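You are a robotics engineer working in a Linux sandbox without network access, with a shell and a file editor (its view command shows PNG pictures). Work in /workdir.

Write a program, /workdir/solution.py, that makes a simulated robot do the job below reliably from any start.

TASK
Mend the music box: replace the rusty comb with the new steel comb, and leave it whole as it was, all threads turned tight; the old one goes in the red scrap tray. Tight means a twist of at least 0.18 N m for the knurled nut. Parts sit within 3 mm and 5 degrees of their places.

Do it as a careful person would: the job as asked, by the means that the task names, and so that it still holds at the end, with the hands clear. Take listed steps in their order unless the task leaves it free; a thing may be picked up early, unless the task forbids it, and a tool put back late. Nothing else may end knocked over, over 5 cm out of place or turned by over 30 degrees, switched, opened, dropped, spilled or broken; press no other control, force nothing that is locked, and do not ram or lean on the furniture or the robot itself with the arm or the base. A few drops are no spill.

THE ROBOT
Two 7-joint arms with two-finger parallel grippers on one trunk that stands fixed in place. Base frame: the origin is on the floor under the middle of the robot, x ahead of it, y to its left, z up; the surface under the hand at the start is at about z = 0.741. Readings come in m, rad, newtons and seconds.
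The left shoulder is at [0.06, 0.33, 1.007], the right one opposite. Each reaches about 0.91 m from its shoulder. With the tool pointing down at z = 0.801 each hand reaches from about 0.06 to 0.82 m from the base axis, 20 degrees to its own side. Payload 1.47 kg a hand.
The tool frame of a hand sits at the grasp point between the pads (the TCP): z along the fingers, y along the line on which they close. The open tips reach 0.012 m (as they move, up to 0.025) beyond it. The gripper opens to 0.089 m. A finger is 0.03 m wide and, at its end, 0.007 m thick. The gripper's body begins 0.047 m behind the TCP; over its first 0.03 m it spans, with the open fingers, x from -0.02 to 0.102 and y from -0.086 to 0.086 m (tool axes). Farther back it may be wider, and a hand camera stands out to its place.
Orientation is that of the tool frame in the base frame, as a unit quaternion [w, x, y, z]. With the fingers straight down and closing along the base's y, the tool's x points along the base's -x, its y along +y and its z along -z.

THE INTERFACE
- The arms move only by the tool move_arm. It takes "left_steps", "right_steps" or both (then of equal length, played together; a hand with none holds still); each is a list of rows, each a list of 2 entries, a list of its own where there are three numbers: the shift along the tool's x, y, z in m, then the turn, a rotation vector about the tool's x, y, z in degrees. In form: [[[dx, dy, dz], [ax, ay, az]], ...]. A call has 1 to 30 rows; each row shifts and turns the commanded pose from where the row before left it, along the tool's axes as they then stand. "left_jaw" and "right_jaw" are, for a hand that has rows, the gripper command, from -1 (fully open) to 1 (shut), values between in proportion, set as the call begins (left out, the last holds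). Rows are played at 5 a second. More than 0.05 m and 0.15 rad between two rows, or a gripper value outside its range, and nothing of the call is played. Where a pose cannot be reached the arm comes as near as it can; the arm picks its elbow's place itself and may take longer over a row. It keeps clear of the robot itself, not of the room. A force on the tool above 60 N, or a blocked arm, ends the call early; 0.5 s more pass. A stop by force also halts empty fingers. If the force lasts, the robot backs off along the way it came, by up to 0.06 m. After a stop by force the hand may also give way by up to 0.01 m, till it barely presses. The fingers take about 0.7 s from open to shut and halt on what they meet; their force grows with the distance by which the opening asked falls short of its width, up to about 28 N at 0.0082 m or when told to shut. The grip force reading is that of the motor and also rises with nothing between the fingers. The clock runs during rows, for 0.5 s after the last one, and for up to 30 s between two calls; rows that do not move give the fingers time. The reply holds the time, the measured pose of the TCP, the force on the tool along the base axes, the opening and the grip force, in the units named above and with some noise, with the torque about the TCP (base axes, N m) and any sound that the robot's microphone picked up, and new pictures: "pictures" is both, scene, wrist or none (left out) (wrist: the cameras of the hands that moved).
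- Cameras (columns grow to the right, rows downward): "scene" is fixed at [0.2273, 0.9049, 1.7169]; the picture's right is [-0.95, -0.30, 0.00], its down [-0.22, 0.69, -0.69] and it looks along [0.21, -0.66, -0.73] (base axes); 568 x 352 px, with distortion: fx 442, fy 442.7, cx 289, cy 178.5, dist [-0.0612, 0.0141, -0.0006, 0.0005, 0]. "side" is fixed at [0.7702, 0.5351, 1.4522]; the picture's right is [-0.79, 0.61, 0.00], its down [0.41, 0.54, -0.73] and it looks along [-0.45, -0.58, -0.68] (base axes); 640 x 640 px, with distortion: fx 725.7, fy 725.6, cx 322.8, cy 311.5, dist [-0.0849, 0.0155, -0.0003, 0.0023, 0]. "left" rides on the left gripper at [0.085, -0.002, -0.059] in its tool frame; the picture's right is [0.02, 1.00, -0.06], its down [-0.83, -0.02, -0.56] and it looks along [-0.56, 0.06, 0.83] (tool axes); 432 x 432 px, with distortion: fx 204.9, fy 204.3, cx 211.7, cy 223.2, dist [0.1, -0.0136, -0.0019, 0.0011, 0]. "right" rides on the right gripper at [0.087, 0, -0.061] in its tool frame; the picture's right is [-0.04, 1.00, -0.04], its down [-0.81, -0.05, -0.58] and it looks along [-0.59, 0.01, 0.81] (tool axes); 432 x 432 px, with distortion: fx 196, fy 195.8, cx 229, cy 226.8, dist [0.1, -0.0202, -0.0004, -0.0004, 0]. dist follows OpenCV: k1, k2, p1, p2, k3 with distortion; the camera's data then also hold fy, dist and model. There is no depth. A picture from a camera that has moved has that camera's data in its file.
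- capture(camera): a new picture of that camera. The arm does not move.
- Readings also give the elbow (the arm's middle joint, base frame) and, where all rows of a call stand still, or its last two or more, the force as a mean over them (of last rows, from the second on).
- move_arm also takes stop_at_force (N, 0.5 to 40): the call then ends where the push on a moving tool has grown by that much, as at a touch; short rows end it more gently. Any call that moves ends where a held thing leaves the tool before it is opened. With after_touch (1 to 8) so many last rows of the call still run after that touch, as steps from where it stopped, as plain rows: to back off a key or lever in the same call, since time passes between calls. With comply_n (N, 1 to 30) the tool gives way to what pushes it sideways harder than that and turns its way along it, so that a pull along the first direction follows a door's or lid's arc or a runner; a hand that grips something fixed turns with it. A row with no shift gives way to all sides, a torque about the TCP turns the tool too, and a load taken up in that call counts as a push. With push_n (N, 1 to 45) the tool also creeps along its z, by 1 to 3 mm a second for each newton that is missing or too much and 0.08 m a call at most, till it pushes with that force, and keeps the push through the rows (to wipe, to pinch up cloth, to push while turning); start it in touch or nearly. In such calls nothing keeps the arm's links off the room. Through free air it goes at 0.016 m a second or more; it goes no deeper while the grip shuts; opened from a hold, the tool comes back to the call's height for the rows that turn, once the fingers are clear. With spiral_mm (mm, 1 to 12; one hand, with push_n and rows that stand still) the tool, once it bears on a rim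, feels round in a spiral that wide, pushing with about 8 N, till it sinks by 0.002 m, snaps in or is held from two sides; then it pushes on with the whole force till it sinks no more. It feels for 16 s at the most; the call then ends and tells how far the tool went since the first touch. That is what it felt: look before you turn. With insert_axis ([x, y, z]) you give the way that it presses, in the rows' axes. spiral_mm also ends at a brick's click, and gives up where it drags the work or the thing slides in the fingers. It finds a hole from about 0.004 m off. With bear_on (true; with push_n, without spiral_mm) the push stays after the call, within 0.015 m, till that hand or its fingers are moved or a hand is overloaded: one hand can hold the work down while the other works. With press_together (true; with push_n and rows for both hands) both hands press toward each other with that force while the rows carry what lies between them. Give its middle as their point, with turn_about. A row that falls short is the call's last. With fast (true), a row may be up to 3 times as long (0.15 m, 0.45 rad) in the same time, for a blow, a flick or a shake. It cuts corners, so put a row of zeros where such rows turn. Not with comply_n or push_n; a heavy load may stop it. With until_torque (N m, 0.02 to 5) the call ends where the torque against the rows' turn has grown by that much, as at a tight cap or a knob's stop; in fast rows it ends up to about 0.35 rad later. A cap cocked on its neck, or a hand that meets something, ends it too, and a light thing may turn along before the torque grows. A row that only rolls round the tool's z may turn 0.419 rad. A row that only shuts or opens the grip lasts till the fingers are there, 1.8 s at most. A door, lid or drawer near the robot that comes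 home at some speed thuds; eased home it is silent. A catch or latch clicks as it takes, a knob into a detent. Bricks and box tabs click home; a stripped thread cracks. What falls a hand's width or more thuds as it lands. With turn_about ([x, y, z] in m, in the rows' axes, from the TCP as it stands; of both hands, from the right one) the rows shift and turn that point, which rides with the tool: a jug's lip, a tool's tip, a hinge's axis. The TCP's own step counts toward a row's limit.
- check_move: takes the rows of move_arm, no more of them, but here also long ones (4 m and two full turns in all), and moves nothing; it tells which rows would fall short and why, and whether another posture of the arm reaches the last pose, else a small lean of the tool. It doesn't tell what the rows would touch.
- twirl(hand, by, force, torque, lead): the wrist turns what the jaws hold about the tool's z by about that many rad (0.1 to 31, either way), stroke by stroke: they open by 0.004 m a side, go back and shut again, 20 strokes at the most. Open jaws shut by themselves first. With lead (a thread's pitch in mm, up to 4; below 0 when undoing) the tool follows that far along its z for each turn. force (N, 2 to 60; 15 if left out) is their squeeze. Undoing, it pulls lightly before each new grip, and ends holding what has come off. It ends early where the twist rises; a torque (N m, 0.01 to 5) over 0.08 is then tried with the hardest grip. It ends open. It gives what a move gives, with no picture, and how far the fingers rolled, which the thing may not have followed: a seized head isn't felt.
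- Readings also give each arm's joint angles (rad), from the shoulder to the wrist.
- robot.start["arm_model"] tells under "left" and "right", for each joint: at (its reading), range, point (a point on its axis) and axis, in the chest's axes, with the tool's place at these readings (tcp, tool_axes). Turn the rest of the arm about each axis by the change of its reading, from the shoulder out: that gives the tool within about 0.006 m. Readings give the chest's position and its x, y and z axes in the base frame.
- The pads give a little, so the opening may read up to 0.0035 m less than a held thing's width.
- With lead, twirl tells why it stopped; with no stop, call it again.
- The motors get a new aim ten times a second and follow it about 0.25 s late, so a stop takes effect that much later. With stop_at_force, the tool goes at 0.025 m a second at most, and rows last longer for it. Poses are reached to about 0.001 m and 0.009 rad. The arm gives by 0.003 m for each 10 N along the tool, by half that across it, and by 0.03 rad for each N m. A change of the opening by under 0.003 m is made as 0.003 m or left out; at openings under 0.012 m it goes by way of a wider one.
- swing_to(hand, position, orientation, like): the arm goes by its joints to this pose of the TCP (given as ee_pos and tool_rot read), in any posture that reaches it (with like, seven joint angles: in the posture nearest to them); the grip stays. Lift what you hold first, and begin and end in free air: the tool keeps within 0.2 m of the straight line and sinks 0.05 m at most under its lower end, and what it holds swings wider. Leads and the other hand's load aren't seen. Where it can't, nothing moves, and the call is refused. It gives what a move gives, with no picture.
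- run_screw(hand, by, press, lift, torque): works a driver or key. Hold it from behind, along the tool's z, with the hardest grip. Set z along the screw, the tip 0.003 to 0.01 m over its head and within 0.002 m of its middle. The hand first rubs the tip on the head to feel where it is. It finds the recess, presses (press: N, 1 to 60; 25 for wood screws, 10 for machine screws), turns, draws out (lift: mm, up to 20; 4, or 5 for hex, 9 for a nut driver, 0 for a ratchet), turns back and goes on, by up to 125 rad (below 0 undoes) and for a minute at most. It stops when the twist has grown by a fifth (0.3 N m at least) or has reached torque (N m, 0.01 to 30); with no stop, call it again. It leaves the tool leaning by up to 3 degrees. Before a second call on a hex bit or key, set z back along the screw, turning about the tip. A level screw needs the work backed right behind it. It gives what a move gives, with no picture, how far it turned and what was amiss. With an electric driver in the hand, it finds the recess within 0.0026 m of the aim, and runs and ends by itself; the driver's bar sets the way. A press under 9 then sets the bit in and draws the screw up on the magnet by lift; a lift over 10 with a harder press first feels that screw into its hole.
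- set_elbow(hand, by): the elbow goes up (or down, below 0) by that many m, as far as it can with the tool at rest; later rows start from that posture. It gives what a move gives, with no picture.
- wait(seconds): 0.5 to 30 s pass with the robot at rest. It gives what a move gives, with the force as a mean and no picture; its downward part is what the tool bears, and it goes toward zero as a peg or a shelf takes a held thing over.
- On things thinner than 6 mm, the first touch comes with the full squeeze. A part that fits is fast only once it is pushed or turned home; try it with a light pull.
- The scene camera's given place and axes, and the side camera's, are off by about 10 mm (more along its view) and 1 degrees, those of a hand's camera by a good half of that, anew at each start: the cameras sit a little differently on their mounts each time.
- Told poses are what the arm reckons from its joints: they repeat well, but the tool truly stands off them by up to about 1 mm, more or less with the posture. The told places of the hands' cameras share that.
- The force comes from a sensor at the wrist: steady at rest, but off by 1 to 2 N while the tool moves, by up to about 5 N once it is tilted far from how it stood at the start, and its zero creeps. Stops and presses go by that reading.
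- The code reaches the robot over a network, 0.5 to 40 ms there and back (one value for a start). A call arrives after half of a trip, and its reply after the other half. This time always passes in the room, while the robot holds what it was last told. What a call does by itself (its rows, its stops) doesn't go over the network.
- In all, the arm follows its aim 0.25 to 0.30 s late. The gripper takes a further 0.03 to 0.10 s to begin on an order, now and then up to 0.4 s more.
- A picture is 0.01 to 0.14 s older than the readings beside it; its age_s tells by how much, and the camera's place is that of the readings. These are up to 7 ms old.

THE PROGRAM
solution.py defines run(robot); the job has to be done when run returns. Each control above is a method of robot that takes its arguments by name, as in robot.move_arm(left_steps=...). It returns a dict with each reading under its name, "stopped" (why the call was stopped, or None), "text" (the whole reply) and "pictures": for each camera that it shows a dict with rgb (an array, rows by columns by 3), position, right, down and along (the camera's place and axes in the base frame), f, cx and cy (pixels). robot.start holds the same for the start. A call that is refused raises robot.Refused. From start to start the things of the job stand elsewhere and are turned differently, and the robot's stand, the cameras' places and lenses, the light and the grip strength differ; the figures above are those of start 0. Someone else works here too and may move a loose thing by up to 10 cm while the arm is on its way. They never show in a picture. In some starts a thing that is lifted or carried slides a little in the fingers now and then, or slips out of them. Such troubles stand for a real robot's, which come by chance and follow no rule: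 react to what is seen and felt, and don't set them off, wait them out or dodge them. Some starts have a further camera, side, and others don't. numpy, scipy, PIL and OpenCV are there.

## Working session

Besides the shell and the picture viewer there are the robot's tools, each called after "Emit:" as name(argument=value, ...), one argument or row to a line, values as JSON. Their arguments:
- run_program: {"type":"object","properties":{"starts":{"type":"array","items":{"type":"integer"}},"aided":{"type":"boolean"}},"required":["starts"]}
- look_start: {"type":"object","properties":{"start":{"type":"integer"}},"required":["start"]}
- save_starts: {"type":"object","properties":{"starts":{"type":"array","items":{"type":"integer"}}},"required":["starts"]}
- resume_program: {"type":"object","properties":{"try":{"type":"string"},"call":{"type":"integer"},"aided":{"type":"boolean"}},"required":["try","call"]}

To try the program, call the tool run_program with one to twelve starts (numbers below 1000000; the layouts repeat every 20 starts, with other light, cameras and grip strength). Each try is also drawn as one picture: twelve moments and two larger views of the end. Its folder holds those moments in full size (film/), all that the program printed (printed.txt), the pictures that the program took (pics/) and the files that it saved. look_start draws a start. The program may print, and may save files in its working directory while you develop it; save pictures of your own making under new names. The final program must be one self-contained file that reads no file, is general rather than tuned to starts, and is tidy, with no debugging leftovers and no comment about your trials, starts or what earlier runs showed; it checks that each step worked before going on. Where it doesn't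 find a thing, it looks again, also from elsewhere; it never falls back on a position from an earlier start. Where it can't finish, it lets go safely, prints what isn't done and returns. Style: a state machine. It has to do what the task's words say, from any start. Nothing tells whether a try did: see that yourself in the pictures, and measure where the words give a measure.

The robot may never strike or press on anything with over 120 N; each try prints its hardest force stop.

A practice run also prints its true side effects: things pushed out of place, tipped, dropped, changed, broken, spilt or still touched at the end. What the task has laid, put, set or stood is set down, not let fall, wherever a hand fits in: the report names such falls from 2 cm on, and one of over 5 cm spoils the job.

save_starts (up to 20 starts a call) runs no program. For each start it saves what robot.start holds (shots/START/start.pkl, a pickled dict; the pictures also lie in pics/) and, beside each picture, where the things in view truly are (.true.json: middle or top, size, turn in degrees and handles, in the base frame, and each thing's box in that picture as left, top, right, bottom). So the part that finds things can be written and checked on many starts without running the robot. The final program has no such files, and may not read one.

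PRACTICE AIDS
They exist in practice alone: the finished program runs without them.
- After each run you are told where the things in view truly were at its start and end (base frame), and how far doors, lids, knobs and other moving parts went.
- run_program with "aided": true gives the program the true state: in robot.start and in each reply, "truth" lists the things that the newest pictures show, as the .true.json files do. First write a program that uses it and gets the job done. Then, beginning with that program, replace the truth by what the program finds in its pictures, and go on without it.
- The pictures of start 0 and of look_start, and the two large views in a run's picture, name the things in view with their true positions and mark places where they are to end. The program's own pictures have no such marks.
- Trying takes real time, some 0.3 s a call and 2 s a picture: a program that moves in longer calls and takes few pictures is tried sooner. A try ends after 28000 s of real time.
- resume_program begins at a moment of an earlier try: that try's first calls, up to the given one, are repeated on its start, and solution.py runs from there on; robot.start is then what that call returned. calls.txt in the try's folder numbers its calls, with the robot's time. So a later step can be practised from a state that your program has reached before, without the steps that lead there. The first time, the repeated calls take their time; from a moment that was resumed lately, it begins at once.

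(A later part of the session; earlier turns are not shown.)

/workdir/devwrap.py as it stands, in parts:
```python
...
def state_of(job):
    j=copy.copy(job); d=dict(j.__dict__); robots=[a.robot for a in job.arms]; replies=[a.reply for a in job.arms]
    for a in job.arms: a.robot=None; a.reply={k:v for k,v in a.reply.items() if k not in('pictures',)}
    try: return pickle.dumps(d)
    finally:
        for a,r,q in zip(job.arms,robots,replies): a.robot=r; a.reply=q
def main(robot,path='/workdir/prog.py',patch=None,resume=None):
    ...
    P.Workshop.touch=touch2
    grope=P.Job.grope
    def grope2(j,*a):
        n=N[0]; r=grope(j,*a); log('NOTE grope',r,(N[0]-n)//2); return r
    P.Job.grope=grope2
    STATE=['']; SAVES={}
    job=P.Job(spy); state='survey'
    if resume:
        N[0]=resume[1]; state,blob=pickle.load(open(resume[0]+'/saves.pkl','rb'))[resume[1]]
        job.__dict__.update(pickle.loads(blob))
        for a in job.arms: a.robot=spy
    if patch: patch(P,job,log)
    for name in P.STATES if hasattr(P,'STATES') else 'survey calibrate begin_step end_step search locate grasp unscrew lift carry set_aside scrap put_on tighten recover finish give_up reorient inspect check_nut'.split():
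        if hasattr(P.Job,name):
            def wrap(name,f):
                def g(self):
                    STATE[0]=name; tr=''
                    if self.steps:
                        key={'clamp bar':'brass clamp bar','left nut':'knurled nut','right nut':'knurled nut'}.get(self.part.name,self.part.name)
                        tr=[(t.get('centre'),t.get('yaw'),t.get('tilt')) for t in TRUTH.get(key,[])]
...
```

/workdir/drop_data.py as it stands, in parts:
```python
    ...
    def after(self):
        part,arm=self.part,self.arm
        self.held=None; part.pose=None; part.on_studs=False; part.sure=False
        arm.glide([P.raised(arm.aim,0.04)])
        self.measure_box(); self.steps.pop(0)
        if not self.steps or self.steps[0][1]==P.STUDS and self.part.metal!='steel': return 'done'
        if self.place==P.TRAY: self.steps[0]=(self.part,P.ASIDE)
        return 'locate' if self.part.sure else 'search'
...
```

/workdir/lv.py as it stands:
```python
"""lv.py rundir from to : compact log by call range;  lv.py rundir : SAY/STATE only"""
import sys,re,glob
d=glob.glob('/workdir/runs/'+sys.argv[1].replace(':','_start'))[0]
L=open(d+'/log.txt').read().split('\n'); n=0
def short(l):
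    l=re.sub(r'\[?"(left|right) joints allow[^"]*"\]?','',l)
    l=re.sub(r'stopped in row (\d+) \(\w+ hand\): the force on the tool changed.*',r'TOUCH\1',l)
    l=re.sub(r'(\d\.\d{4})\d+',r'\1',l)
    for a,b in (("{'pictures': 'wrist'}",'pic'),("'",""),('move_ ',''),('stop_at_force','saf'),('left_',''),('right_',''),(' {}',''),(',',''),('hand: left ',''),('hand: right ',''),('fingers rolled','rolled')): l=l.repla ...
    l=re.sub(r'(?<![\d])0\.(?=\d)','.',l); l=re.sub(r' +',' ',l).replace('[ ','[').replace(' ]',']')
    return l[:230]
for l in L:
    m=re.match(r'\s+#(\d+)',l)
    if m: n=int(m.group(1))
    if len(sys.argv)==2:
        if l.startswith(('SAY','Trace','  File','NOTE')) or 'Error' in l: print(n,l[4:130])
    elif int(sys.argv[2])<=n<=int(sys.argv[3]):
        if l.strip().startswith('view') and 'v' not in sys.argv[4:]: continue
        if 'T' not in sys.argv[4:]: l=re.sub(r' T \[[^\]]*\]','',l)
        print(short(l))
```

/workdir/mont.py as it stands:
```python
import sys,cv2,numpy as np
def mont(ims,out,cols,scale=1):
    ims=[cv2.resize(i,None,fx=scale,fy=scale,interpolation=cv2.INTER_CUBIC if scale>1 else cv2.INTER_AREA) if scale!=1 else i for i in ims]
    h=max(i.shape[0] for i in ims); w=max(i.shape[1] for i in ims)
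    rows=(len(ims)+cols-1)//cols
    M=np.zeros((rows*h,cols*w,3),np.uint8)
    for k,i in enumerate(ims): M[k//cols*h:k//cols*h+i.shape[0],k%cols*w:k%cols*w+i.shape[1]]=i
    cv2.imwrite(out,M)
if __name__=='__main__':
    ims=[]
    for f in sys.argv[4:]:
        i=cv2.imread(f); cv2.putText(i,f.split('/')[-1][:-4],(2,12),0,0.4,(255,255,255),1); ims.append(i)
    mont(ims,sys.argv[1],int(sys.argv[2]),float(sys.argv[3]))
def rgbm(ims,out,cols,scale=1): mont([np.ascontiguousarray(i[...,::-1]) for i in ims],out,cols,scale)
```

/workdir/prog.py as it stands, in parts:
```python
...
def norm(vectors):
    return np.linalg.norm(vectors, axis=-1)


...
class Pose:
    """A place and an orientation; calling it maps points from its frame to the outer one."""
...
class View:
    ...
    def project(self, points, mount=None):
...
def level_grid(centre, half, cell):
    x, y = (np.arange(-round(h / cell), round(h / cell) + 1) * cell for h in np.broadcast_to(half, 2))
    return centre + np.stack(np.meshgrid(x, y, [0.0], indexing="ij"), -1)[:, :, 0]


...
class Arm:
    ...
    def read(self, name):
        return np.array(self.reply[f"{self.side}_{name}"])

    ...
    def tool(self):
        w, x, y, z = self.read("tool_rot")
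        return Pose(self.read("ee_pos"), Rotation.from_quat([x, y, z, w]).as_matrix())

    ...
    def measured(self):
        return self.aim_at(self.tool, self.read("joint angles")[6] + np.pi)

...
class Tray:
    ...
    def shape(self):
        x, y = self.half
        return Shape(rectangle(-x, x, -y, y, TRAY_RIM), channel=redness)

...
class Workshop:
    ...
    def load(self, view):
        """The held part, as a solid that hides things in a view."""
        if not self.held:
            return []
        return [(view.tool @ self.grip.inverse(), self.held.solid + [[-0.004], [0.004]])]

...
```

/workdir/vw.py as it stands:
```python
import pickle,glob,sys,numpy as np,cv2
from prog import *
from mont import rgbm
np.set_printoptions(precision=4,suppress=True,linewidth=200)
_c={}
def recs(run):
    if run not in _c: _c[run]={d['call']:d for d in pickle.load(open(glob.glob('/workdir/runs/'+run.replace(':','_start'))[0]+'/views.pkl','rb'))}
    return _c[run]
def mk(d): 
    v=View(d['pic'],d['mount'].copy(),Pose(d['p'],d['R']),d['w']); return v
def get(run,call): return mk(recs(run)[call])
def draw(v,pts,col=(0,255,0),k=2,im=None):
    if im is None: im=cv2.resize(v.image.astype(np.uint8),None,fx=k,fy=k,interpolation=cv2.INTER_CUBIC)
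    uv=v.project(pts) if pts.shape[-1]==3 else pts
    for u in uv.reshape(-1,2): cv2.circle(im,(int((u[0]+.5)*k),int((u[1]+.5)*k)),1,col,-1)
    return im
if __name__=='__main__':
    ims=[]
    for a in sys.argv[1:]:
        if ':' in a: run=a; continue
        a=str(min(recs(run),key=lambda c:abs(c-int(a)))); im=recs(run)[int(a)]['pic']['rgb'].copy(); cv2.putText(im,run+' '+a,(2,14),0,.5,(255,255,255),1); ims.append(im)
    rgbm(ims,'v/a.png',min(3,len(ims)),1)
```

View /workdir/runs/014_start46/film.png

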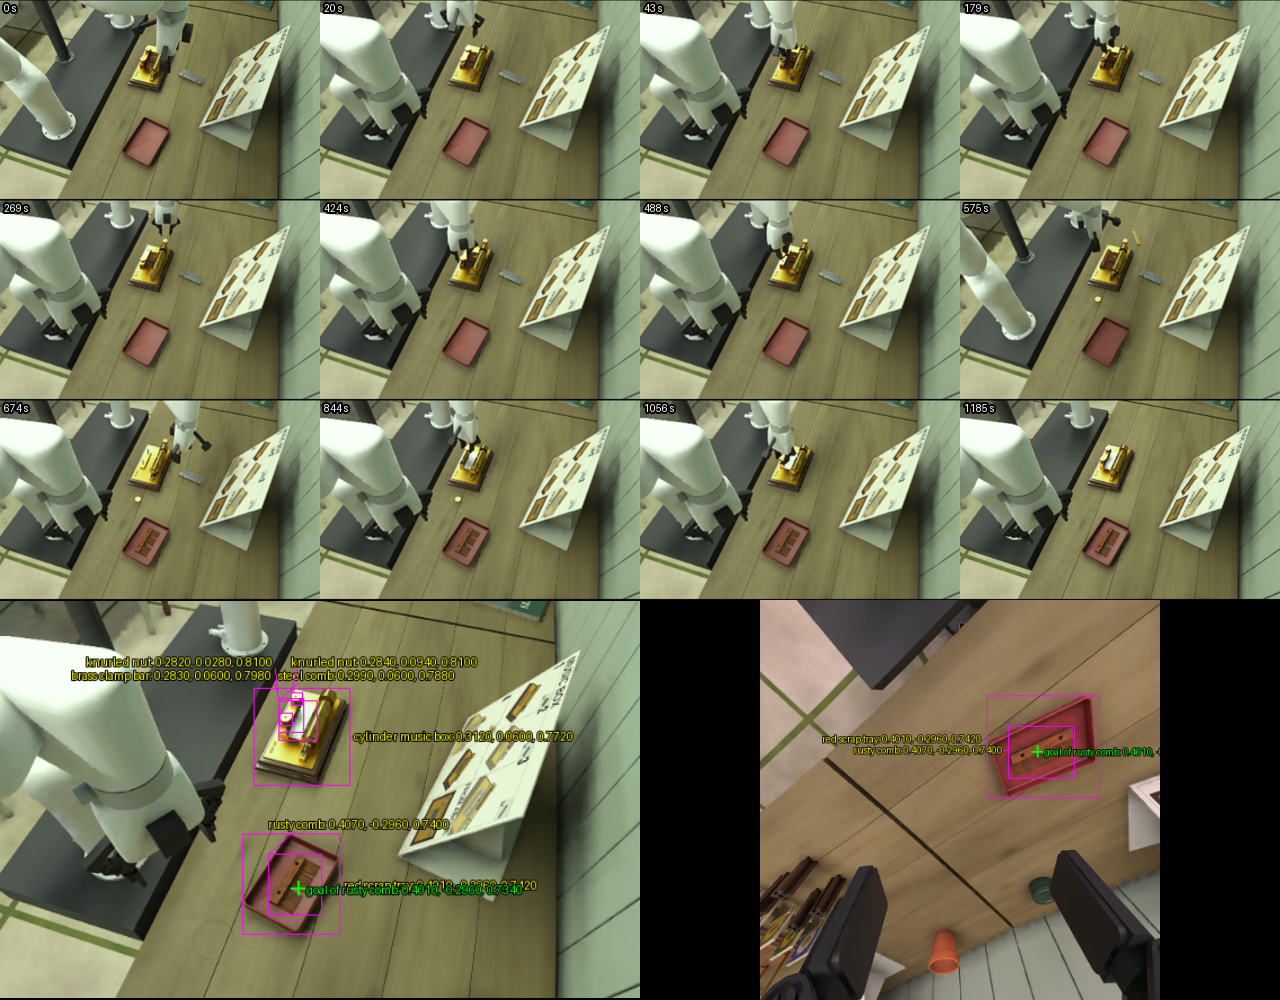

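```bash
cd /workdir; cat > an12.py <<'E'
import pickle,glob,re,numpy as np
np.set_printoptions(precision=3,suppress=True,linewidth=200)
for s in (1,2,3,4,5,8,9,13,14,17):
    d=f'runs/012_start{s}'
    R=pickle.load(open(d+'/views.pkl','rb'))
    L=open(d+'/log.txt').read().split('\n'); n=0
    for l in L:
        m=re.match(r'\s+#(\d+)',l)
        if m: n=int(m.group(1))
        if l.startswith('NOTE drop'):
            name=l[10:l.index(' [')]
            key={'clamp bar':'brass clamp bar','left nut':'knurled nut','right nut':'knurled nut'}.get(name,name)
            vs=[r for r in R if r['call']>n][:6]
            if not vs: continue
            T=[t for t in vs[0]['truth'] if t['name']==key]
            if s==1 and name=='left nut': print(vs[0]['truth'])
            print(s,n,name,l[l.index(']')+1:],[(t.get('centre'),t.get('yaw'),t.get('tilt')) for t in T])
E
python3 an12.py
```

```text
[{'name': 'cylinder music box', 'centre': [0.357, 0.003, 0.785], 'size': [0.26, 0.15, 0.087], 'yaw': -106.0, 'tilt': 0, 'foot_top_z': [0.742, 0.829]}, {'name': 'steel comb', 'centre': [0.541, 0.128, 0.748], 'size': [0.11, 0.051, 0.012], 'yaw': 25.0, 'tilt': 0, 'foot_top_z': [0.742, 0.754]}, {'name': 'brass clamp bar', 'centre': [0.328, 0.011, 0.811], 'size': [0.104, 0.018, 0.009], 'yaw': -106.0, 'tilt': 0, 'foot_top_z': [0.807, 0.816]}, {'name': 'knurled nut', 'centre': [0.356, 0.103, 0.786], 'size': [0.026, 0.026, 0.016], 'yaw': 150.0, 'tilt': 180, 'foot_top_z': [0.778, 0.794]}, {'name': 'knurled nut', 'centre': [0.318, -0.021, 0.824], 'size': [0.026, 0.026, 0.016], 'yaw': -106.0, 'tilt': 0, 'foot_top_z': [0.816, 0.832]}, {'name': 'rusty comb', 'centre': [0.343, 0.007, 0.801], 'size': [0.11, 0.051, 0.012], 'yaw': -106.0, 'tilt': 0, 'foot_top_z': [0.795, 0.807]}, {'name': 'red scrap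 tray', 'top': [0.436, -0.254, 0.746], 'size': [0.139, 0.104], 'yaw': -98.0}, {'name': 'red scrap tray', 'centre': [0.436, -0.254, 0.753], 'size': [0.148, 0.115, 0.022], 'yaw': -98.0, 'tilt': 0, 'foot_top_z': [0.742, 0.764]}, {'name': 'leaflet', 'centre': [0.738, -0.007, 0.884], 'size': [0.449, 0.206, 0.283], 'yaw': -99.0, 'tilt': 0, 'foot_top_z': [0.742, 1.025]}]
1 34 left nut  at [0.    0.061 0.   ] [([0.356, 0.103, 0.786], 150.0, 180), ([0.318, -0.021, 0.824], -106.0, 0)]
1 71 right nut  at [-0.044 -0.066  0.   ] []
1 96 clamp bar  at [-0.033  0.101  0.   ] []
1 118 rusty comb  at [-0.006 -0.128  0.   ] []
1 146 steel comb  at [-0.05   0.016  0.   ] []
2 47 left nut  at [-0.037  0.039  0.   ] []
2 83 right nut  at [-0.031 -0.041  0.   ] [([0.433, -0.024, 0.755], -107.0, 180), ([0.428, -0.048, 0.755], -25.0, 180)]
2 106 clamp bar  at [-0.007 -0.001  0.   ] []
2 128 rusty comb  at [ 0.004 -0.054  0.   ] []
2 157 steel comb  at [-0.006  0.088  0.   ] []
3 52 left nut  at [ 0.001 -0.031  0.   ] [([0.455, 0.001, 0.85], 34.0, 0), ([0.454, -0.003, 0.833], -88.0, 0)]
3 92 right nut  at [-0.011 -0.042  0.   ] []
3 116 clamp bar  at [-0.014  0.109  0.   ] []
3 139 rusty comb  at [-0.007 -0.041  0.   ] []
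3 169 steel comb  at [-0.045  0.016  0.   ] []
4 46 left nut  at [-0.033 -0.041  0.   ] []
4 82 right nut  at [-0.005 -0.06   0.   ] []
4 103 clamp bar  real []
4 124 rusty comb  at [-0.02  -0.004  0.   ] [([0.287, -0.018, 0.743], -74.0, 180)]
4 153 steel comb  at [-0.039  0.043  0.   ] [([0.252, 0.036, 0.749], -80.0, 14)]
5 40 left nut  at [0.002 0.167 0.   ] [([0.247, 0.031, 0.746], -98.0, 0), ([0.436, -0.065, 0.824], -25.0, 0)]
5 76 right nut  at [-0.008 -0.043  0.   ] [([0.247, 0.031, 0.746], -98.0, 0), ([0.385, -0.207, 0.746], -7.0, 180)]
5 100 clamp bar  at [-0.04  -0.125  0.   ] []
5 122 rusty comb  at [ 0.039 -0.063  0.   ] []
5 150 steel comb  real []
8 64 left nut  at [-0.039 -0.015  0.   ] [([0.102, 0.154, 0.058], 119.0, 50), ([0.383, 0.102, 0.835], 70.0, 0)]
8 110 right nut  at [-0.002 -0.012  0.   ] [([0.102, 0.154, 0.058], 119.0, 50), ([0.383, 0.125, 0.834], -54.0, 0)]
9 38 left nut  at [-0.015  0.092  0.   ] [([0.511, 0.047, 0.782], -66.0, 0), ([0.52, -0.079, 0.823], -95.0, 0)]
9 68 right nut  at [-0.037  0.033  0.   ] [([0.511, 0.047, 0.782], -66.0, 0), ([0.373, -0.007, 0.749], -27.0, 90)]
9 92 clamp bar  at [-0.029  0.026  0.   ] [([0.432, -0.008, 0.74], -79.0, 0)]
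9 115 rusty comb  at [-0.044 -0.02   0.   ] [([0.469, -0.056, 0.761], -95.0, 55)]
9 143 steel comb  at [-0.044  0.025  0.   ] [([0.462, -0.018, 0.759], -95.0, 36)]
13 35 left nut  at [-0.023  0.042  0.   ] [([0.387, 0.259, 0.739], -23.0, 180), ([0.461, 0.099, 0.813], -7.0, 0)]
13 66 right nut  at [-0.001 -0.04   0.   ] [([0.387, 0.259, 0.739], -23.0, 180), ([0.443, 0.057, 0.775], -115.0, 180)]
13 89 clamp bar  at [-0.009  0.001  0.   ] [([0.385, 0.232, 0.736], -136.0, 0)]
13 112 rusty comb  at [-0.007 -0.159  0.   ] [([0.417, -0.018, 0.757], -121.0, 21)]
13 141 steel comb  at [0.046 0.064 0.   ] [([0.518, 0.179, 0.792], -107.0, 90)]
14 50 left nut  at [-0.001  0.062  0.   ] []
14 75 right nut  at [ 0.001 -0.065  0.   ] []
14 98 clamp bar  at [-0.054 -0.048  0.   ] []
14 120 rusty comb  at [ 0.001 -0.023  0.   ] []
14 148 steel comb  at [-0.036  0.069  0.   ] []
17 34 left nut  at [-0.021  0.013  0.   ] [([0.356, 0.239, 0.755], 76.0, 90), ([0.51, -0.033, 0.828], -103.0, 0)]
17 74 right nut  at [0.001 0.041 0.   ] [([0.356, 0.239, 0.755], 76.0, 90), ([0.553, 0.077, 0.788], 52.0, 180)]
17 98 clamp bar  at [-0.033  0.001  0.   ] [([0.408, 0.035, 0.751], -137.0, 90)]
17 122 rusty comb  at [ 0.007 -0.019  0.   ] [([0.546, -0.032, 0.796], -110.0, 23)]
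17 150 steel comb  real []
```

```bash
cd /workdir && cat > an12.py <<'E'
import pickle,glob,re,numpy as np,cv2
from mont import rgbm
np.set_printoptions(precision=3,suppress=True,linewidth=200)
cases=[]
for s in (1,2,3,4,5,8,9,13,14,17):
    d=f'runs/012_start{s}'
    R=pickle.load(open(d+'/views.pkl','rb'))
    L=open(d+'/log.txt').read().split('\n'); n=0
    for l in L:
        m=re.match(r'\s+#(\d+)',l)
        if m: n=int(m.group(1))
        if l.startswith('NOTE drop'):
            name=l[10:l.index(' [')]
            key={'clamp bar':'brass clamp bar','left nut':'knurled nut','right nut':'knurled nut'}.get(name,name)
            vs=[r for r in R if r['call']>n][:6]
            if not vs: continue
            T={tuple(t['centre']):t for v in vs for t in v['truth'] or [] if t['name']==key}
            B=[t for v in R for t in v['truth'] or [] if t['name']=='cylinder music box'][0]
            b=np.radians(B['yaw']+90); Rb=np.array([[np.cos(b),-np.sin(b),0],[np.sin(b),np.cos(b),0],[0,0,1]])
            o=np.r_[B['centre'][:2],B['foot_top_z'][0]]-Rb[:,0]*0.031*B['size'][0]/.26
            print(s,n,name,[v['call'] for v in vs][::5],[len(v['truth'] or []) for v in vs],[(((np.array(t['centre'])-o)@Rb*1e3).round().astype(int).tolist(),t['yaw']-B['yaw'],t['tilt']) for t in T.values()])
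E
python3 an12.py
```

```text
1 34 left nut [39, 49] [9, 9, 9, 9, 9, 8] [([2, 96, 44], 256.0, 180), ([0, -34, 82], 0.0, 0)]
1 71 right nut [76, 86] [0, 0, 0, 0, 0, 0] []
1 96 clamp bar [100, 110] [0, 0, 0, 0, 0, 0] []
1 118 rusty comb [122, 132] [0, 0, 0, 0, 0, 0] []
1 146 steel comb [150, 160] [0, 0, 0, 0, 0, 0] []
2 47 left nut [52, 62] [0, 0, 0, 0, 0, 0] []
2 83 right nut [88, 98] [9, 9, 9, 9, 9, 9] [([-79, 40, 8], -47.0, 180), ([-96, 21, 8], 35.0, 180)]
2 106 clamp bar [110, 120] [0, 0, 0, 0, 0, 0] []
2 128 rusty comb [132, 142] [0, 0, 0, 0, 0, 0] []
2 157 steel comb [161, 171] [0, 0, 0, 0, 0, 0] []
3 52 left nut [57, 67] [9, 9, 9, 9, 9, 9] [([2, -32, 106], 122.0, 0), ([1, -36, 89], 0.0, 0)]
3 92 right nut [97, 107] [0, 0, 0, 0, 0, 0] []
3 116 clamp bar [120, 130] [0, 0, 0, 0, 0, 0] []
3 139 rusty comb [143, 153] [0, 0, 0, 0, 0, 0] []
3 169 steel comb [173, 183] [0, 0, 0, 0, 0, 0] []
4 46 left nut [51, 61] [0, 0, 0, 0, 0, 0] []
4 82 right nut [87, 97] [0, 0, 0, 0, 0, 0] []
4 103 clamp bar [106, 116] [0, 0, 0, 0, 0, 0] []
4 124 rusty comb [128, 138] [11, 11, 11, 11, 11, 11] [([-98, -2, 6], -17.0, 180)]
4 153 steel comb [157, 167] [11, 11, 11, 11, 11, 11] [([-98, 62, 12], -23.0, 14)]
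5 40 left nut [45, 55] [9, 9, 9, 9, 9, 9] [([8, 176, 9], -73.0, 0), ([1, -36, 87], 0.0, 0)]
5 76 right nut [81, 91] [9, 9, 9, 9, 9, 9] [([8, 176, 9], -73.0, 0), ([-149, -50, 9], 18.0, 180)]
5 100 clamp bar [104, 114] [0, 0, 0, 0, 0, 0] []
5 122 rusty comb [126, 136] [0, 0, 0, 0, 0, 0] []
5 150 steel comb [153, 163] [0, 0, 0, 0, 0, 0] []
8 64 left nut [69, 79] [10, 10, 10, 10, 9, 9] [([-283, -3, -690], 213.0, 50), ([1, -35, 87], 164.0, 0)]
8 110 right nut [114, 124] [10, 10, 10, 10, 9, 9] [([-283, -3, -690], 213.0, 50), ([-1, -12, 86], 40.0, 0)]
9 38 left nut [43, 53] [9, 9, 9, 9, 9, 9] [([-19, 89, 47], 29.0, 0), ([1, -36, 88], 0.0, 0)]
9 68 right nut [73, 83] [9, 9, 9, 9, 9, 9] [([-19, 89, 47], 29.0, 0), ([-152, 23, 14], 68.0, 90)]
9 92 clamp bar [96, 106] [9, 9, 9, 9, 9, 9] [([-93, 27, 5], 16.0, 0)]
9 115 rusty comb [119, 129] [9, 9, 9, 9, 9, 9] [([-52, -17, 26], 0.0, 55)]
9 143 steel comb [147, 157] [9, 9, 9, 9, 9, 9] [([-62, 20, 24], 0.0, 36)]
13 35 left nut [40, 50] [9, 9, 9, 9, 9, 9] [([-138, 76, 8], 94.0, 180), ([1, -33, 82], 110.0, 0)]
13 66 right nut [71, 81] [9, 9, 9, 9, 9, 9] [([-138, 76, 8], 94.0, 180), ([4, -79, 44], 2.0, 180)]
13 89 clamp bar [93, 103] [9, 9, 9, 9, 9, 9] [([-127, 51, 5], -19.0, 0)]
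13 112 rusty comb [116, 126] [9, 9, 9, 9, 9, 9] [([15, -158, 26], -4.0, 21)]
13 141 steel comb [145, 155] [9, 9, 9, 9, 9, 9] [([15, 64, 61], 10.0, 90)]
14 50 left nut [55, 65] [0, 0, 0, 0, 0, 0] []
14 75 right nut [80, 90] [0, 0, 0, 0, 0, 0] []
14 98 clamp bar [102, 112] [0, 0, 0, 0, 0, 0] []
14 120 rusty comb [124, 134] [0, 0, 0, 0, 0, 0] []
14 148 steel comb [152, 162] [0, 0, 0, 0, 0, 0] []
17 34 left nut [39, 49] [9, 9, 9, 9, 9, 9] [([-210, 195, 13], 179.0, 90), ([1, -35, 86], 0.0, 0)]
17 74 right nut [79, 89] [9, 9, 9, 9, 9, 9] [([-210, 195, 13], 179.0, 90), ([18, 82, 46], 155.0, 180)]
17 98 clamp bar [102, 112] [9, 9, 9, 9, 9, 9] [([-114, 8, 9], -34.0, 90)]
17 122 rusty comb [126, 136] [9, 9, 9, 9, 9, 9] [([36, -26, 54], -7.0, 23)]
17 150 steel comb [154, 164] [0, 0, 0, 0, 0, 0] []
```

```bash
cd /workdir && cat > cases.py <<'E'
import pickle,glob,re,numpy as np,cv2
def load():
    cases=[]
    for s in (1,2,3,4,5,8,9,13,14,17):
        d=f'runs/012_start{s}'
        R=pickle.load(open(d+'/views.pkl','rb'))
        L=open(d+'/log.txt').read().split('\n'); n=0; trips=[]; drop=None
        for l in L:
            m=re.match(r'\s+#(\d+)',l)
            if m: n=int(m.group(1))
            if l.startswith('NOTE drop'): drop=(l[10:l.index(' [')],eval(l[l.index('['):l.index(']')+1]),n)
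            if l.strip().startswith('calib'):
                m=re.match(r'\s+calib \[([^\]]*)\] (\S+) s (\S+) e (\S+)',l)
                box=(np.array(m[1].split(),float),np.radians(float(m[2])),float(m[3]))
                vs=[r for r in R if r['call']<=n][-6:]
                if float(m[4])<0.55: continue
                if trips and trips[-1][0]['call']==vs[0]['call']: trips.pop()
                trips.append(vs)
                if drop: cases.append(dict(start=s,name=drop[0],at=drop[1],call=drop[2],views=vs,prev=trips[-2],first=trips[0],box=box)); drop=None
    return cases
if __name__=='__main__':
    c=load(); pickle.dump(c,open('cases.pkl','wb')); print(len(c))
    from mont import rgbm
    for name,f in (('clamp bar','a'),('comb','b')):
        ims=[]
        for k,x in enumerate(c):
            if name in x['name']:
                im=x['views'][2]['pic']['rgb'][20:300,70:370].copy(); cv2.putText(im,'%d s%d'%(k,x['start']),(2,14),0,.5,(255,255,255),1); ims.append(im)
        rgbm(ims,f'v/{f}.png',5,1)
E
python3 cases.py; cat mont.py
```

```text
47
import sys,cv2,numpy as np
def mont(ims,out,cols,scale=1):
    ims=[cv2.resize(i,None,fx=scale,fy=scale,interpolation=cv2.INTER_CUBIC if scale>1 else cv2.INTER_AREA) if scale!=1 else i for i in ims]
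    h=max(i.shape[0] for i in ims); w=max(i.shape[1] for i in ims)
    rows=(len(ims)+cols-1)//cols
    M=np.zeros((rows*h,cols*w,3),np.uint8)
    for k,i in enumerate(ims): M[k//cols*h:k//cols*h+i.shape[0],k%cols*w:k%cols*w+i.shape[1]]=i
    cv2.imwrite(out,M)
if __name__=='__main__':
    ims=[]
    for f in sys.argv[4:]:
        i=cv2.imread(f); cv2.putText(i,f.split('/')[-1][:-4],(2,12),0,0.4,(255,255,255),1); ims.append(i)
    mont(ims,sys.argv[1],int(sys.argv[2]),float(sys.argv[3]))
def rgbm(ims,out,cols,scale=1): mont([np.ascontiguousarray(i[...,::-1]) for i in ims],out,cols,scale)
```

View /workdir/v/a.png

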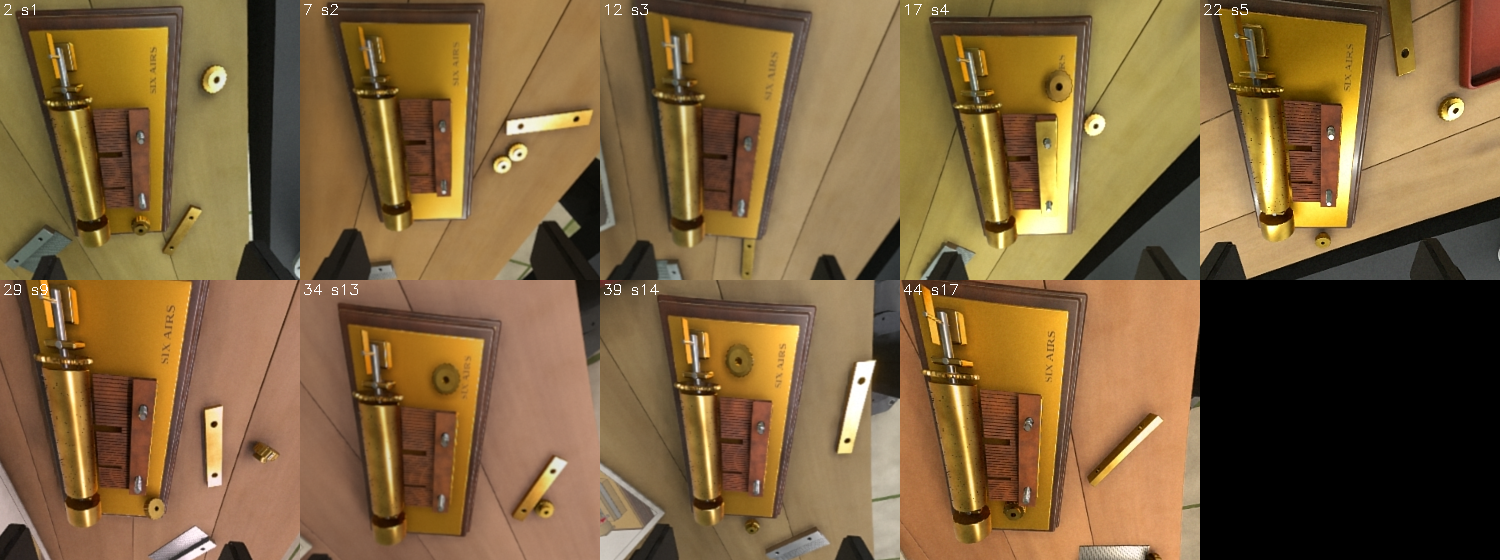

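View /workdir/v/b.png

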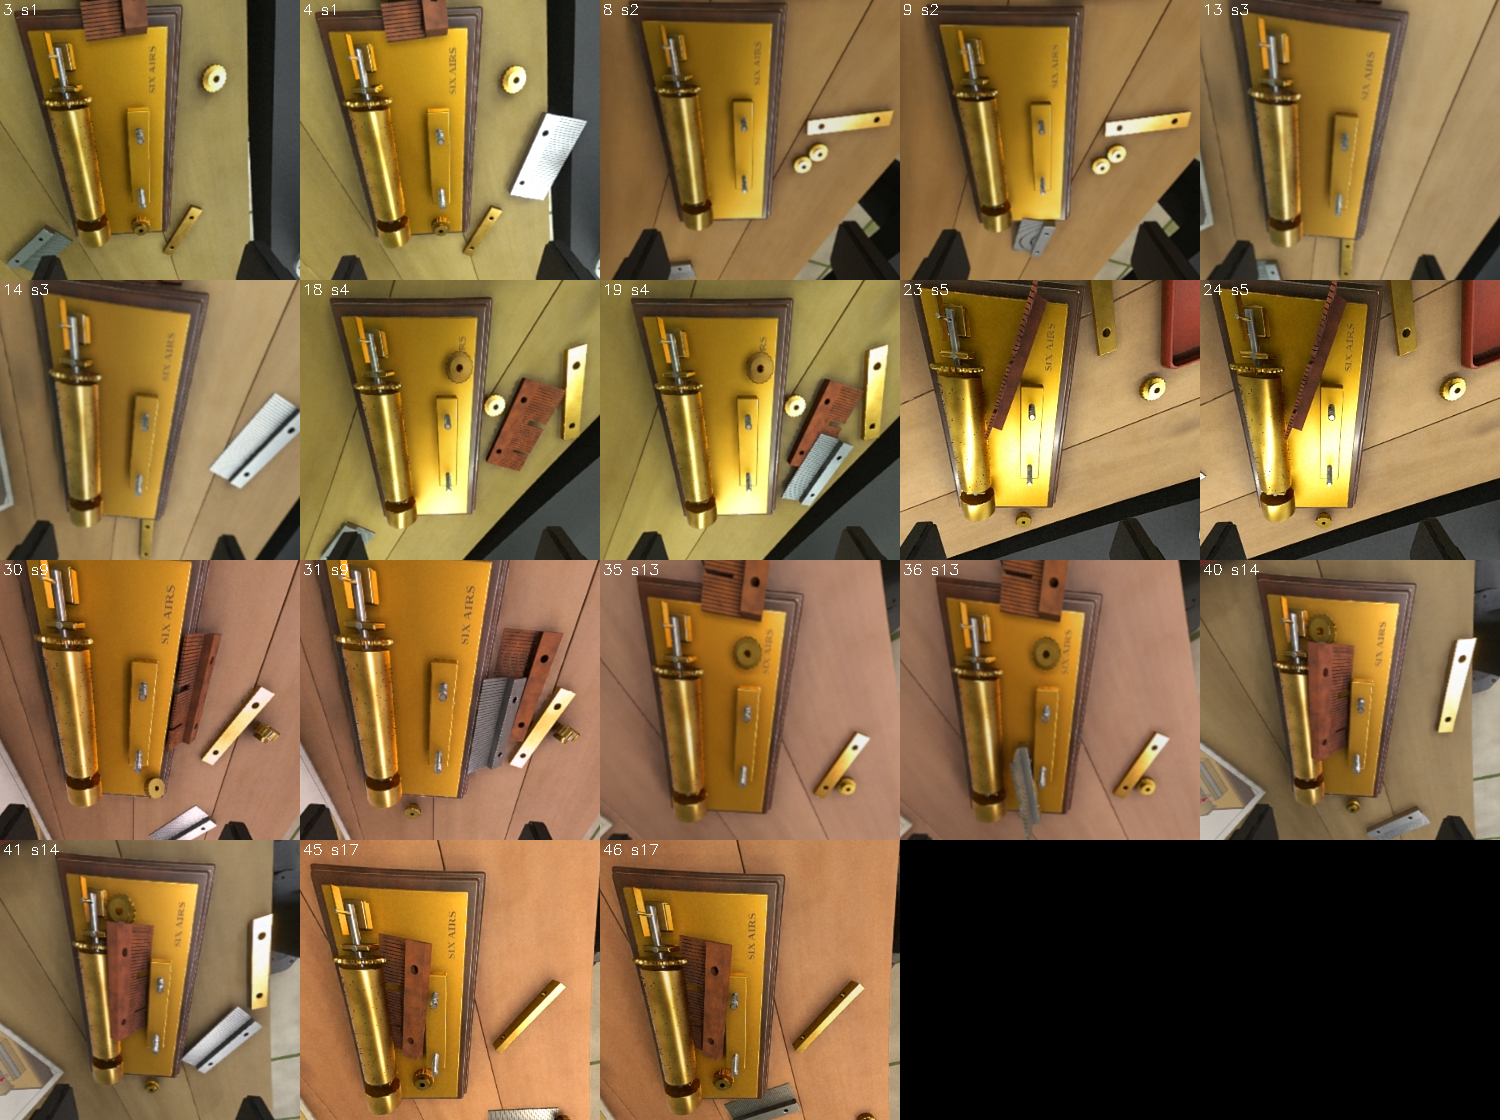

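```bash
cd /workdir && python3 - <<'E'
s=open('devwrap.py').read()
s=s.replace("""        N[0]=resume[1]; state,blob=pickle.load(open(resume[0]+'/saves.pkl','rb'))[resume[1]]
""","""        N[0]=resume[1]; sv=pickle.load(open('/workdir/runs/'+resume[0]+'/saves.pkl','rb')); k=max(c for c in sv if c<=N[0]); state,blob=sv[k]
""").replace("""        for a in job.arms: a.robot=spy
    if patch: patch(P,job,log)""","""        for a in job.arms:
            a.robot=spy
            if k!=N[0]: a.reply=robot.start; a.aim=a.measured()
    if patch: state=patch(P,job,log) or state""")
open('devwrap.py','w').write(s)
import pickle,numpy as np
d=pickle.load(open('shots/0/start.pkl','rb'))
for j in d['arm_model']['left']['joints'] if 'joints' in d['arm_model']['left'] else d['arm_model']['left']: print(j)
E
cat > solution.py <<'E'
import sys; sys.path.insert(0,'/workdir')
import devwrap, numpy as np
def patch(P,job,log):
    nut=job.part; job.held=None; nut.pose=job.box@P.Pose((-0.12,0.07,0)); nut.sure=False; nut.on_studs=False
    job.steps=[(nut,P.STUDS)]
    return 'search'
def run(robot): devwrap.main(robot,patch=patch,resume=('012_start13',50))
E
```

```text
at
range
point
axis
slides
tcp
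tool_axes
```

Emit:
resume_program(
  try="012_start13",
  call=50,
  aided=true,
)

```text
start 13: the program ran to its end; ended at 425 s after 35 calls; force stops 0; side effects: none; picture: runs/015_start13/film.png
truly, at the start (base frame, m): cylinder music box middle [0.503, 0.115, 0.775], turned -117.0 degrees; steel comb middle [0.632, 0.353, 0.737], turned -45.0 degrees; brass clamp bar middle [0.476, 0.129, 0.8], turned -117.0 degrees; knurled nut middle [0.491, 0.159, 0.814], turned -162.0 degrees; knurled nut middle [0.461, 0.099, 0.813], turned -7.0 degrees; rusty comb middle [0.49, 0.122, 0.79], turned -117.0 degrees; red scrap tray top [0.546, -0.217, 0.735], turned -101.0 degrees; red scrap tray middle [0.546, -0.217, 0.742], turned -101.0 degrees
truly, at the end (base frame, m): cylinder music box middle [0.502, 0.116, 0.775], turned -117.0 degrees; steel comb middle [0.632, 0.353, 0.737], turned -45.0 degrees; brass clamp bar middle [0.476, 0.129, 0.8], turned -117.0 degrees; knurled nut middle [0.491, 0.159, 0.813], turned 97.0 degrees; knurled nut middle [0.461, 0.099, 0.813], turned -7.0 degrees; rusty comb middle [0.49, 0.122, 0.79], turned -117.0 degrees; red scrap tray top [0.546, -0.217, 0.735], turned -101.0 degrees; red scrap tray middle [0.546, -0.217, 0.742], turned -101.0 degrees
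The music box is mended.
```

```bash
cd /workdir && python3 lv.py 015:13 72 90; python3 - <<'E'
import pickle,numpy as np
np.set_printoptions(precision=3,suppress=True,linewidth=200)
d=pickle.load(open('shots/0/start.pkl','rb'))
for s in ('left','right'):
  for k,v in d['arm_model'][s].items(): print(s,k,np.array(v).round(3).tolist())
R=pickle.load(open('runs/015_start13/views.pkl','rb')); print([t for t in R[-1]['truth'] if 'nut' in t['name']])
E
```

```text
 #72 258.0 l n3 {jaw: .1904} p [.4908 .1592 .8396] F [-.15 -.21 .02] w .0365 j [2.2 -.9 -1.7 -1.] 
 #73 258.8 l n1 p [.4909 .159 .8419] F [-.3 -.3 .0] w .0365 j [2.2 -.9 -1.7 -1.] 
 #74 319.1 twirl l n0 {by: 16 force: 20 lead: 1.1 torque: .24} p [.4911 .1596 .839] F [-.27 -.25 -.1] w .0384 j [2.2 -.8 -1.7 -1.3] [rolled: 16.005 strokes: 7]
 #75 381.0 twirl l n0 {by: 16 force: 20 lead: 1.1 torque: .24} p [.4911 .1601 .8365] F [-.4 -.15 -.19] w .0384 j [2.2 -.9 -1.7 -1.6] [rolled: 16.005 strokes: 7]
 #76 405.1 twirl l n0 {by: 16 force: 20 lead: 1.1 torque: .24} p [.4906 .1602 .8363] F [-.05 -.06 .0] w .0384 j [2.2 -.7 -1.8 -.7] the twist at the wrist rose to the torque asked for [rolled: 3.124 strokes: 3]
 #77 406.9 l n6 p [.4902 .1603 .8767] F [-.2 -.2 -.4] w .0384 j [2.1 -.7 -1.6 -.8] 
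STATE check_nut call 77 t 406.9 [([.491 .159 .813] 97.0 180) ([.461 .099 .813] -7.0 0)] grip [-.2 .1 28.]
 #78 408.5 l n5 {jaw: .7303} p [.4916 .1595 .8916] F [-.1 .0 -.2] w .0125 j [2.1 -.7 -1.6 -1.1] 
 #79 409.3 l n1 pic p [.4916 .1597 .8914] F [-.15 .01 -.3] w .0125 j [2.1 -.7 -1.6 -1.1] 
 fit [79] n170 h0 [.4754 .1293 .7316] yaw -26.6 tilt .0 d [-.5 .3 0.] e .85 h .00
 #80 411.7 l n9 {saf: 4} p [.4917 .1591 .8583] F [-.2 -.2 .1] w .0125 j [2.2 -.7 -1.7 -1.1] 
 #81 415.2 l n28 {saf: 3} p [.4917 .1592 .8457] F [-.3 -.1 .2] w .0125 j [2.2 -.8 -1.7 -1.] TOUCH15
 #82 416.2 l n2 p [.4917 .1592 .8457] F [-.31 -.14 .15] w .0125 j [2.2 -.8 -1.7 -1.] 
 #83 418.0 l n6 p [.4913 .1598 .897] F [-.2 -.1 -.2] w .0125 j [2.1 -.7 -1.6 -1.1] 
NOTE rise -.7
STATE end_step call 83 t 418.0 [([.491 .159 .813] 97.0 180) ([.461 .099 .813] -7.0 0)] grip [-.2 .1 28.]
STATE begin_step call 83 t 418.0 grip [-.2 .1 28.]
STATE finish call 83 t 418.0 grip [-.2 .1 28.]
 #84 419.1 l n3 p [.4913 .1593 .9317] F [-.3 -.2 -.2] w .0125 j [2.1 -.7 -1.5 -1.1] 
 #85 425.3 l n28 p [.2992 .4201 1.0317] F [.0 -.2 -.1] w .0125 j [1.1 -1.4 -.7 -1.9] 
SAY The music box is mended.

left at [1.264, -0.435, -0.747, 2.159, -0.3, 1.324, -2.5]
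left range [[-3.054, 3.054], [-2.025, 2.059], [-3.054, 3.054], [-0.052, 3.159], [-3.054, 3.054], [-1.658, 3.107], [-3.054, 3.054]]
left point [[0.06, 0.33, 0.0], [0.06, 0.33, 0.0], [0.023, 0.448, 0.266], [0.067, 0.425, 0.282], [0.362, 0.234, 0.269], [0.362, 0.234, 0.269], [0.422, 0.189, 0.172]]
left axis [[0.0, 0.0, -1.0], [0.953, 0.302, 0.0], [0.127, -0.402, -0.907], [0.513, 0.809, -0.286], [-0.777, 0.58, 0.246], [0.598, 0.802, 0.0], [0.002, -0.001, 1.0]]Traceback (most recent call last):
  File "<stdin>", line 5, in <module>
numpy._core._exceptions._UFuncOutputCastingError: Cannot cast ufunc 'multiply' output from dtype('float64') to dtype('bool') with casting rule 'same_kind'
```

```bash
cd /workdir; cat > t11.py <<'E'
from vw import *
C=pickle.load(open('cases.pkl','rb'))
def changes(before,after,level):
    grid=level_grid(np.r_[after.tool.p[:2],level],0.1,0.1).reshape(-1,3)
    H=cv2.findHomography(before.project(grid),after.project(grid))[0]
    size=after.image.shape[1::-1]
    a=np.sqrt(cv2.GaussianBlur(cv2.warpPerspective(before.image,H,size,borderMode=cv2.BORDER_REPLICATE),(0,0),0.8)+10)
    b=np.sqrt(cv2.GaussianBlur(after.image,(0,0),0.8)+10)
    g=np.median(b/a,(0,1)); a=a*g
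    k=np.ones((3,3),np.uint8)
    return norm(np.maximum(np.maximum(cv2.erode(a,k)-b,b-cv2.dilate(a,k)),0)),norm(a-b),g
ims=[]
for k in map(int,sys.argv[1:]):
    c=C[k]
    for j in (1,4):
        d,raw,g=changes(mk(c['prev'][j]),mk(c['views'][j]),c['box'][0][2]+0.03); print(k,c['name'],g,np.median(raw))
        ims+= [c['views'][j]['pic']['rgb'],np.dstack([np.clip(d*128,0,255),np.clip(d*128,0,255),np.clip(raw*128,0,255)]).astype(np.uint8)]
rgbm(ims,'v/a.png',4,0.85)
E
python3 t11.py 0 34 36 43
```

```text
0 left nut [1.0128 1.0125 1.012 ] 0.21163738
0 left nut [1.0355 1.035  1.0346] 0.29900992
34 clamp bar [1.0169 1.017  1.0172] 0.08144289
34 clamp bar [1.0041 1.0042 1.0043] 0.0770843
36 steel comb [1.0415 1.0416 1.0419] 0.09644888
36 steel comb [1.0379 1.0379 1.0384] 0.103656396
43 right nut [1.016  1.0158 1.0151] 0.2120344
43 right nut [0.9959 0.9947 0.9935] 0.31467283
```

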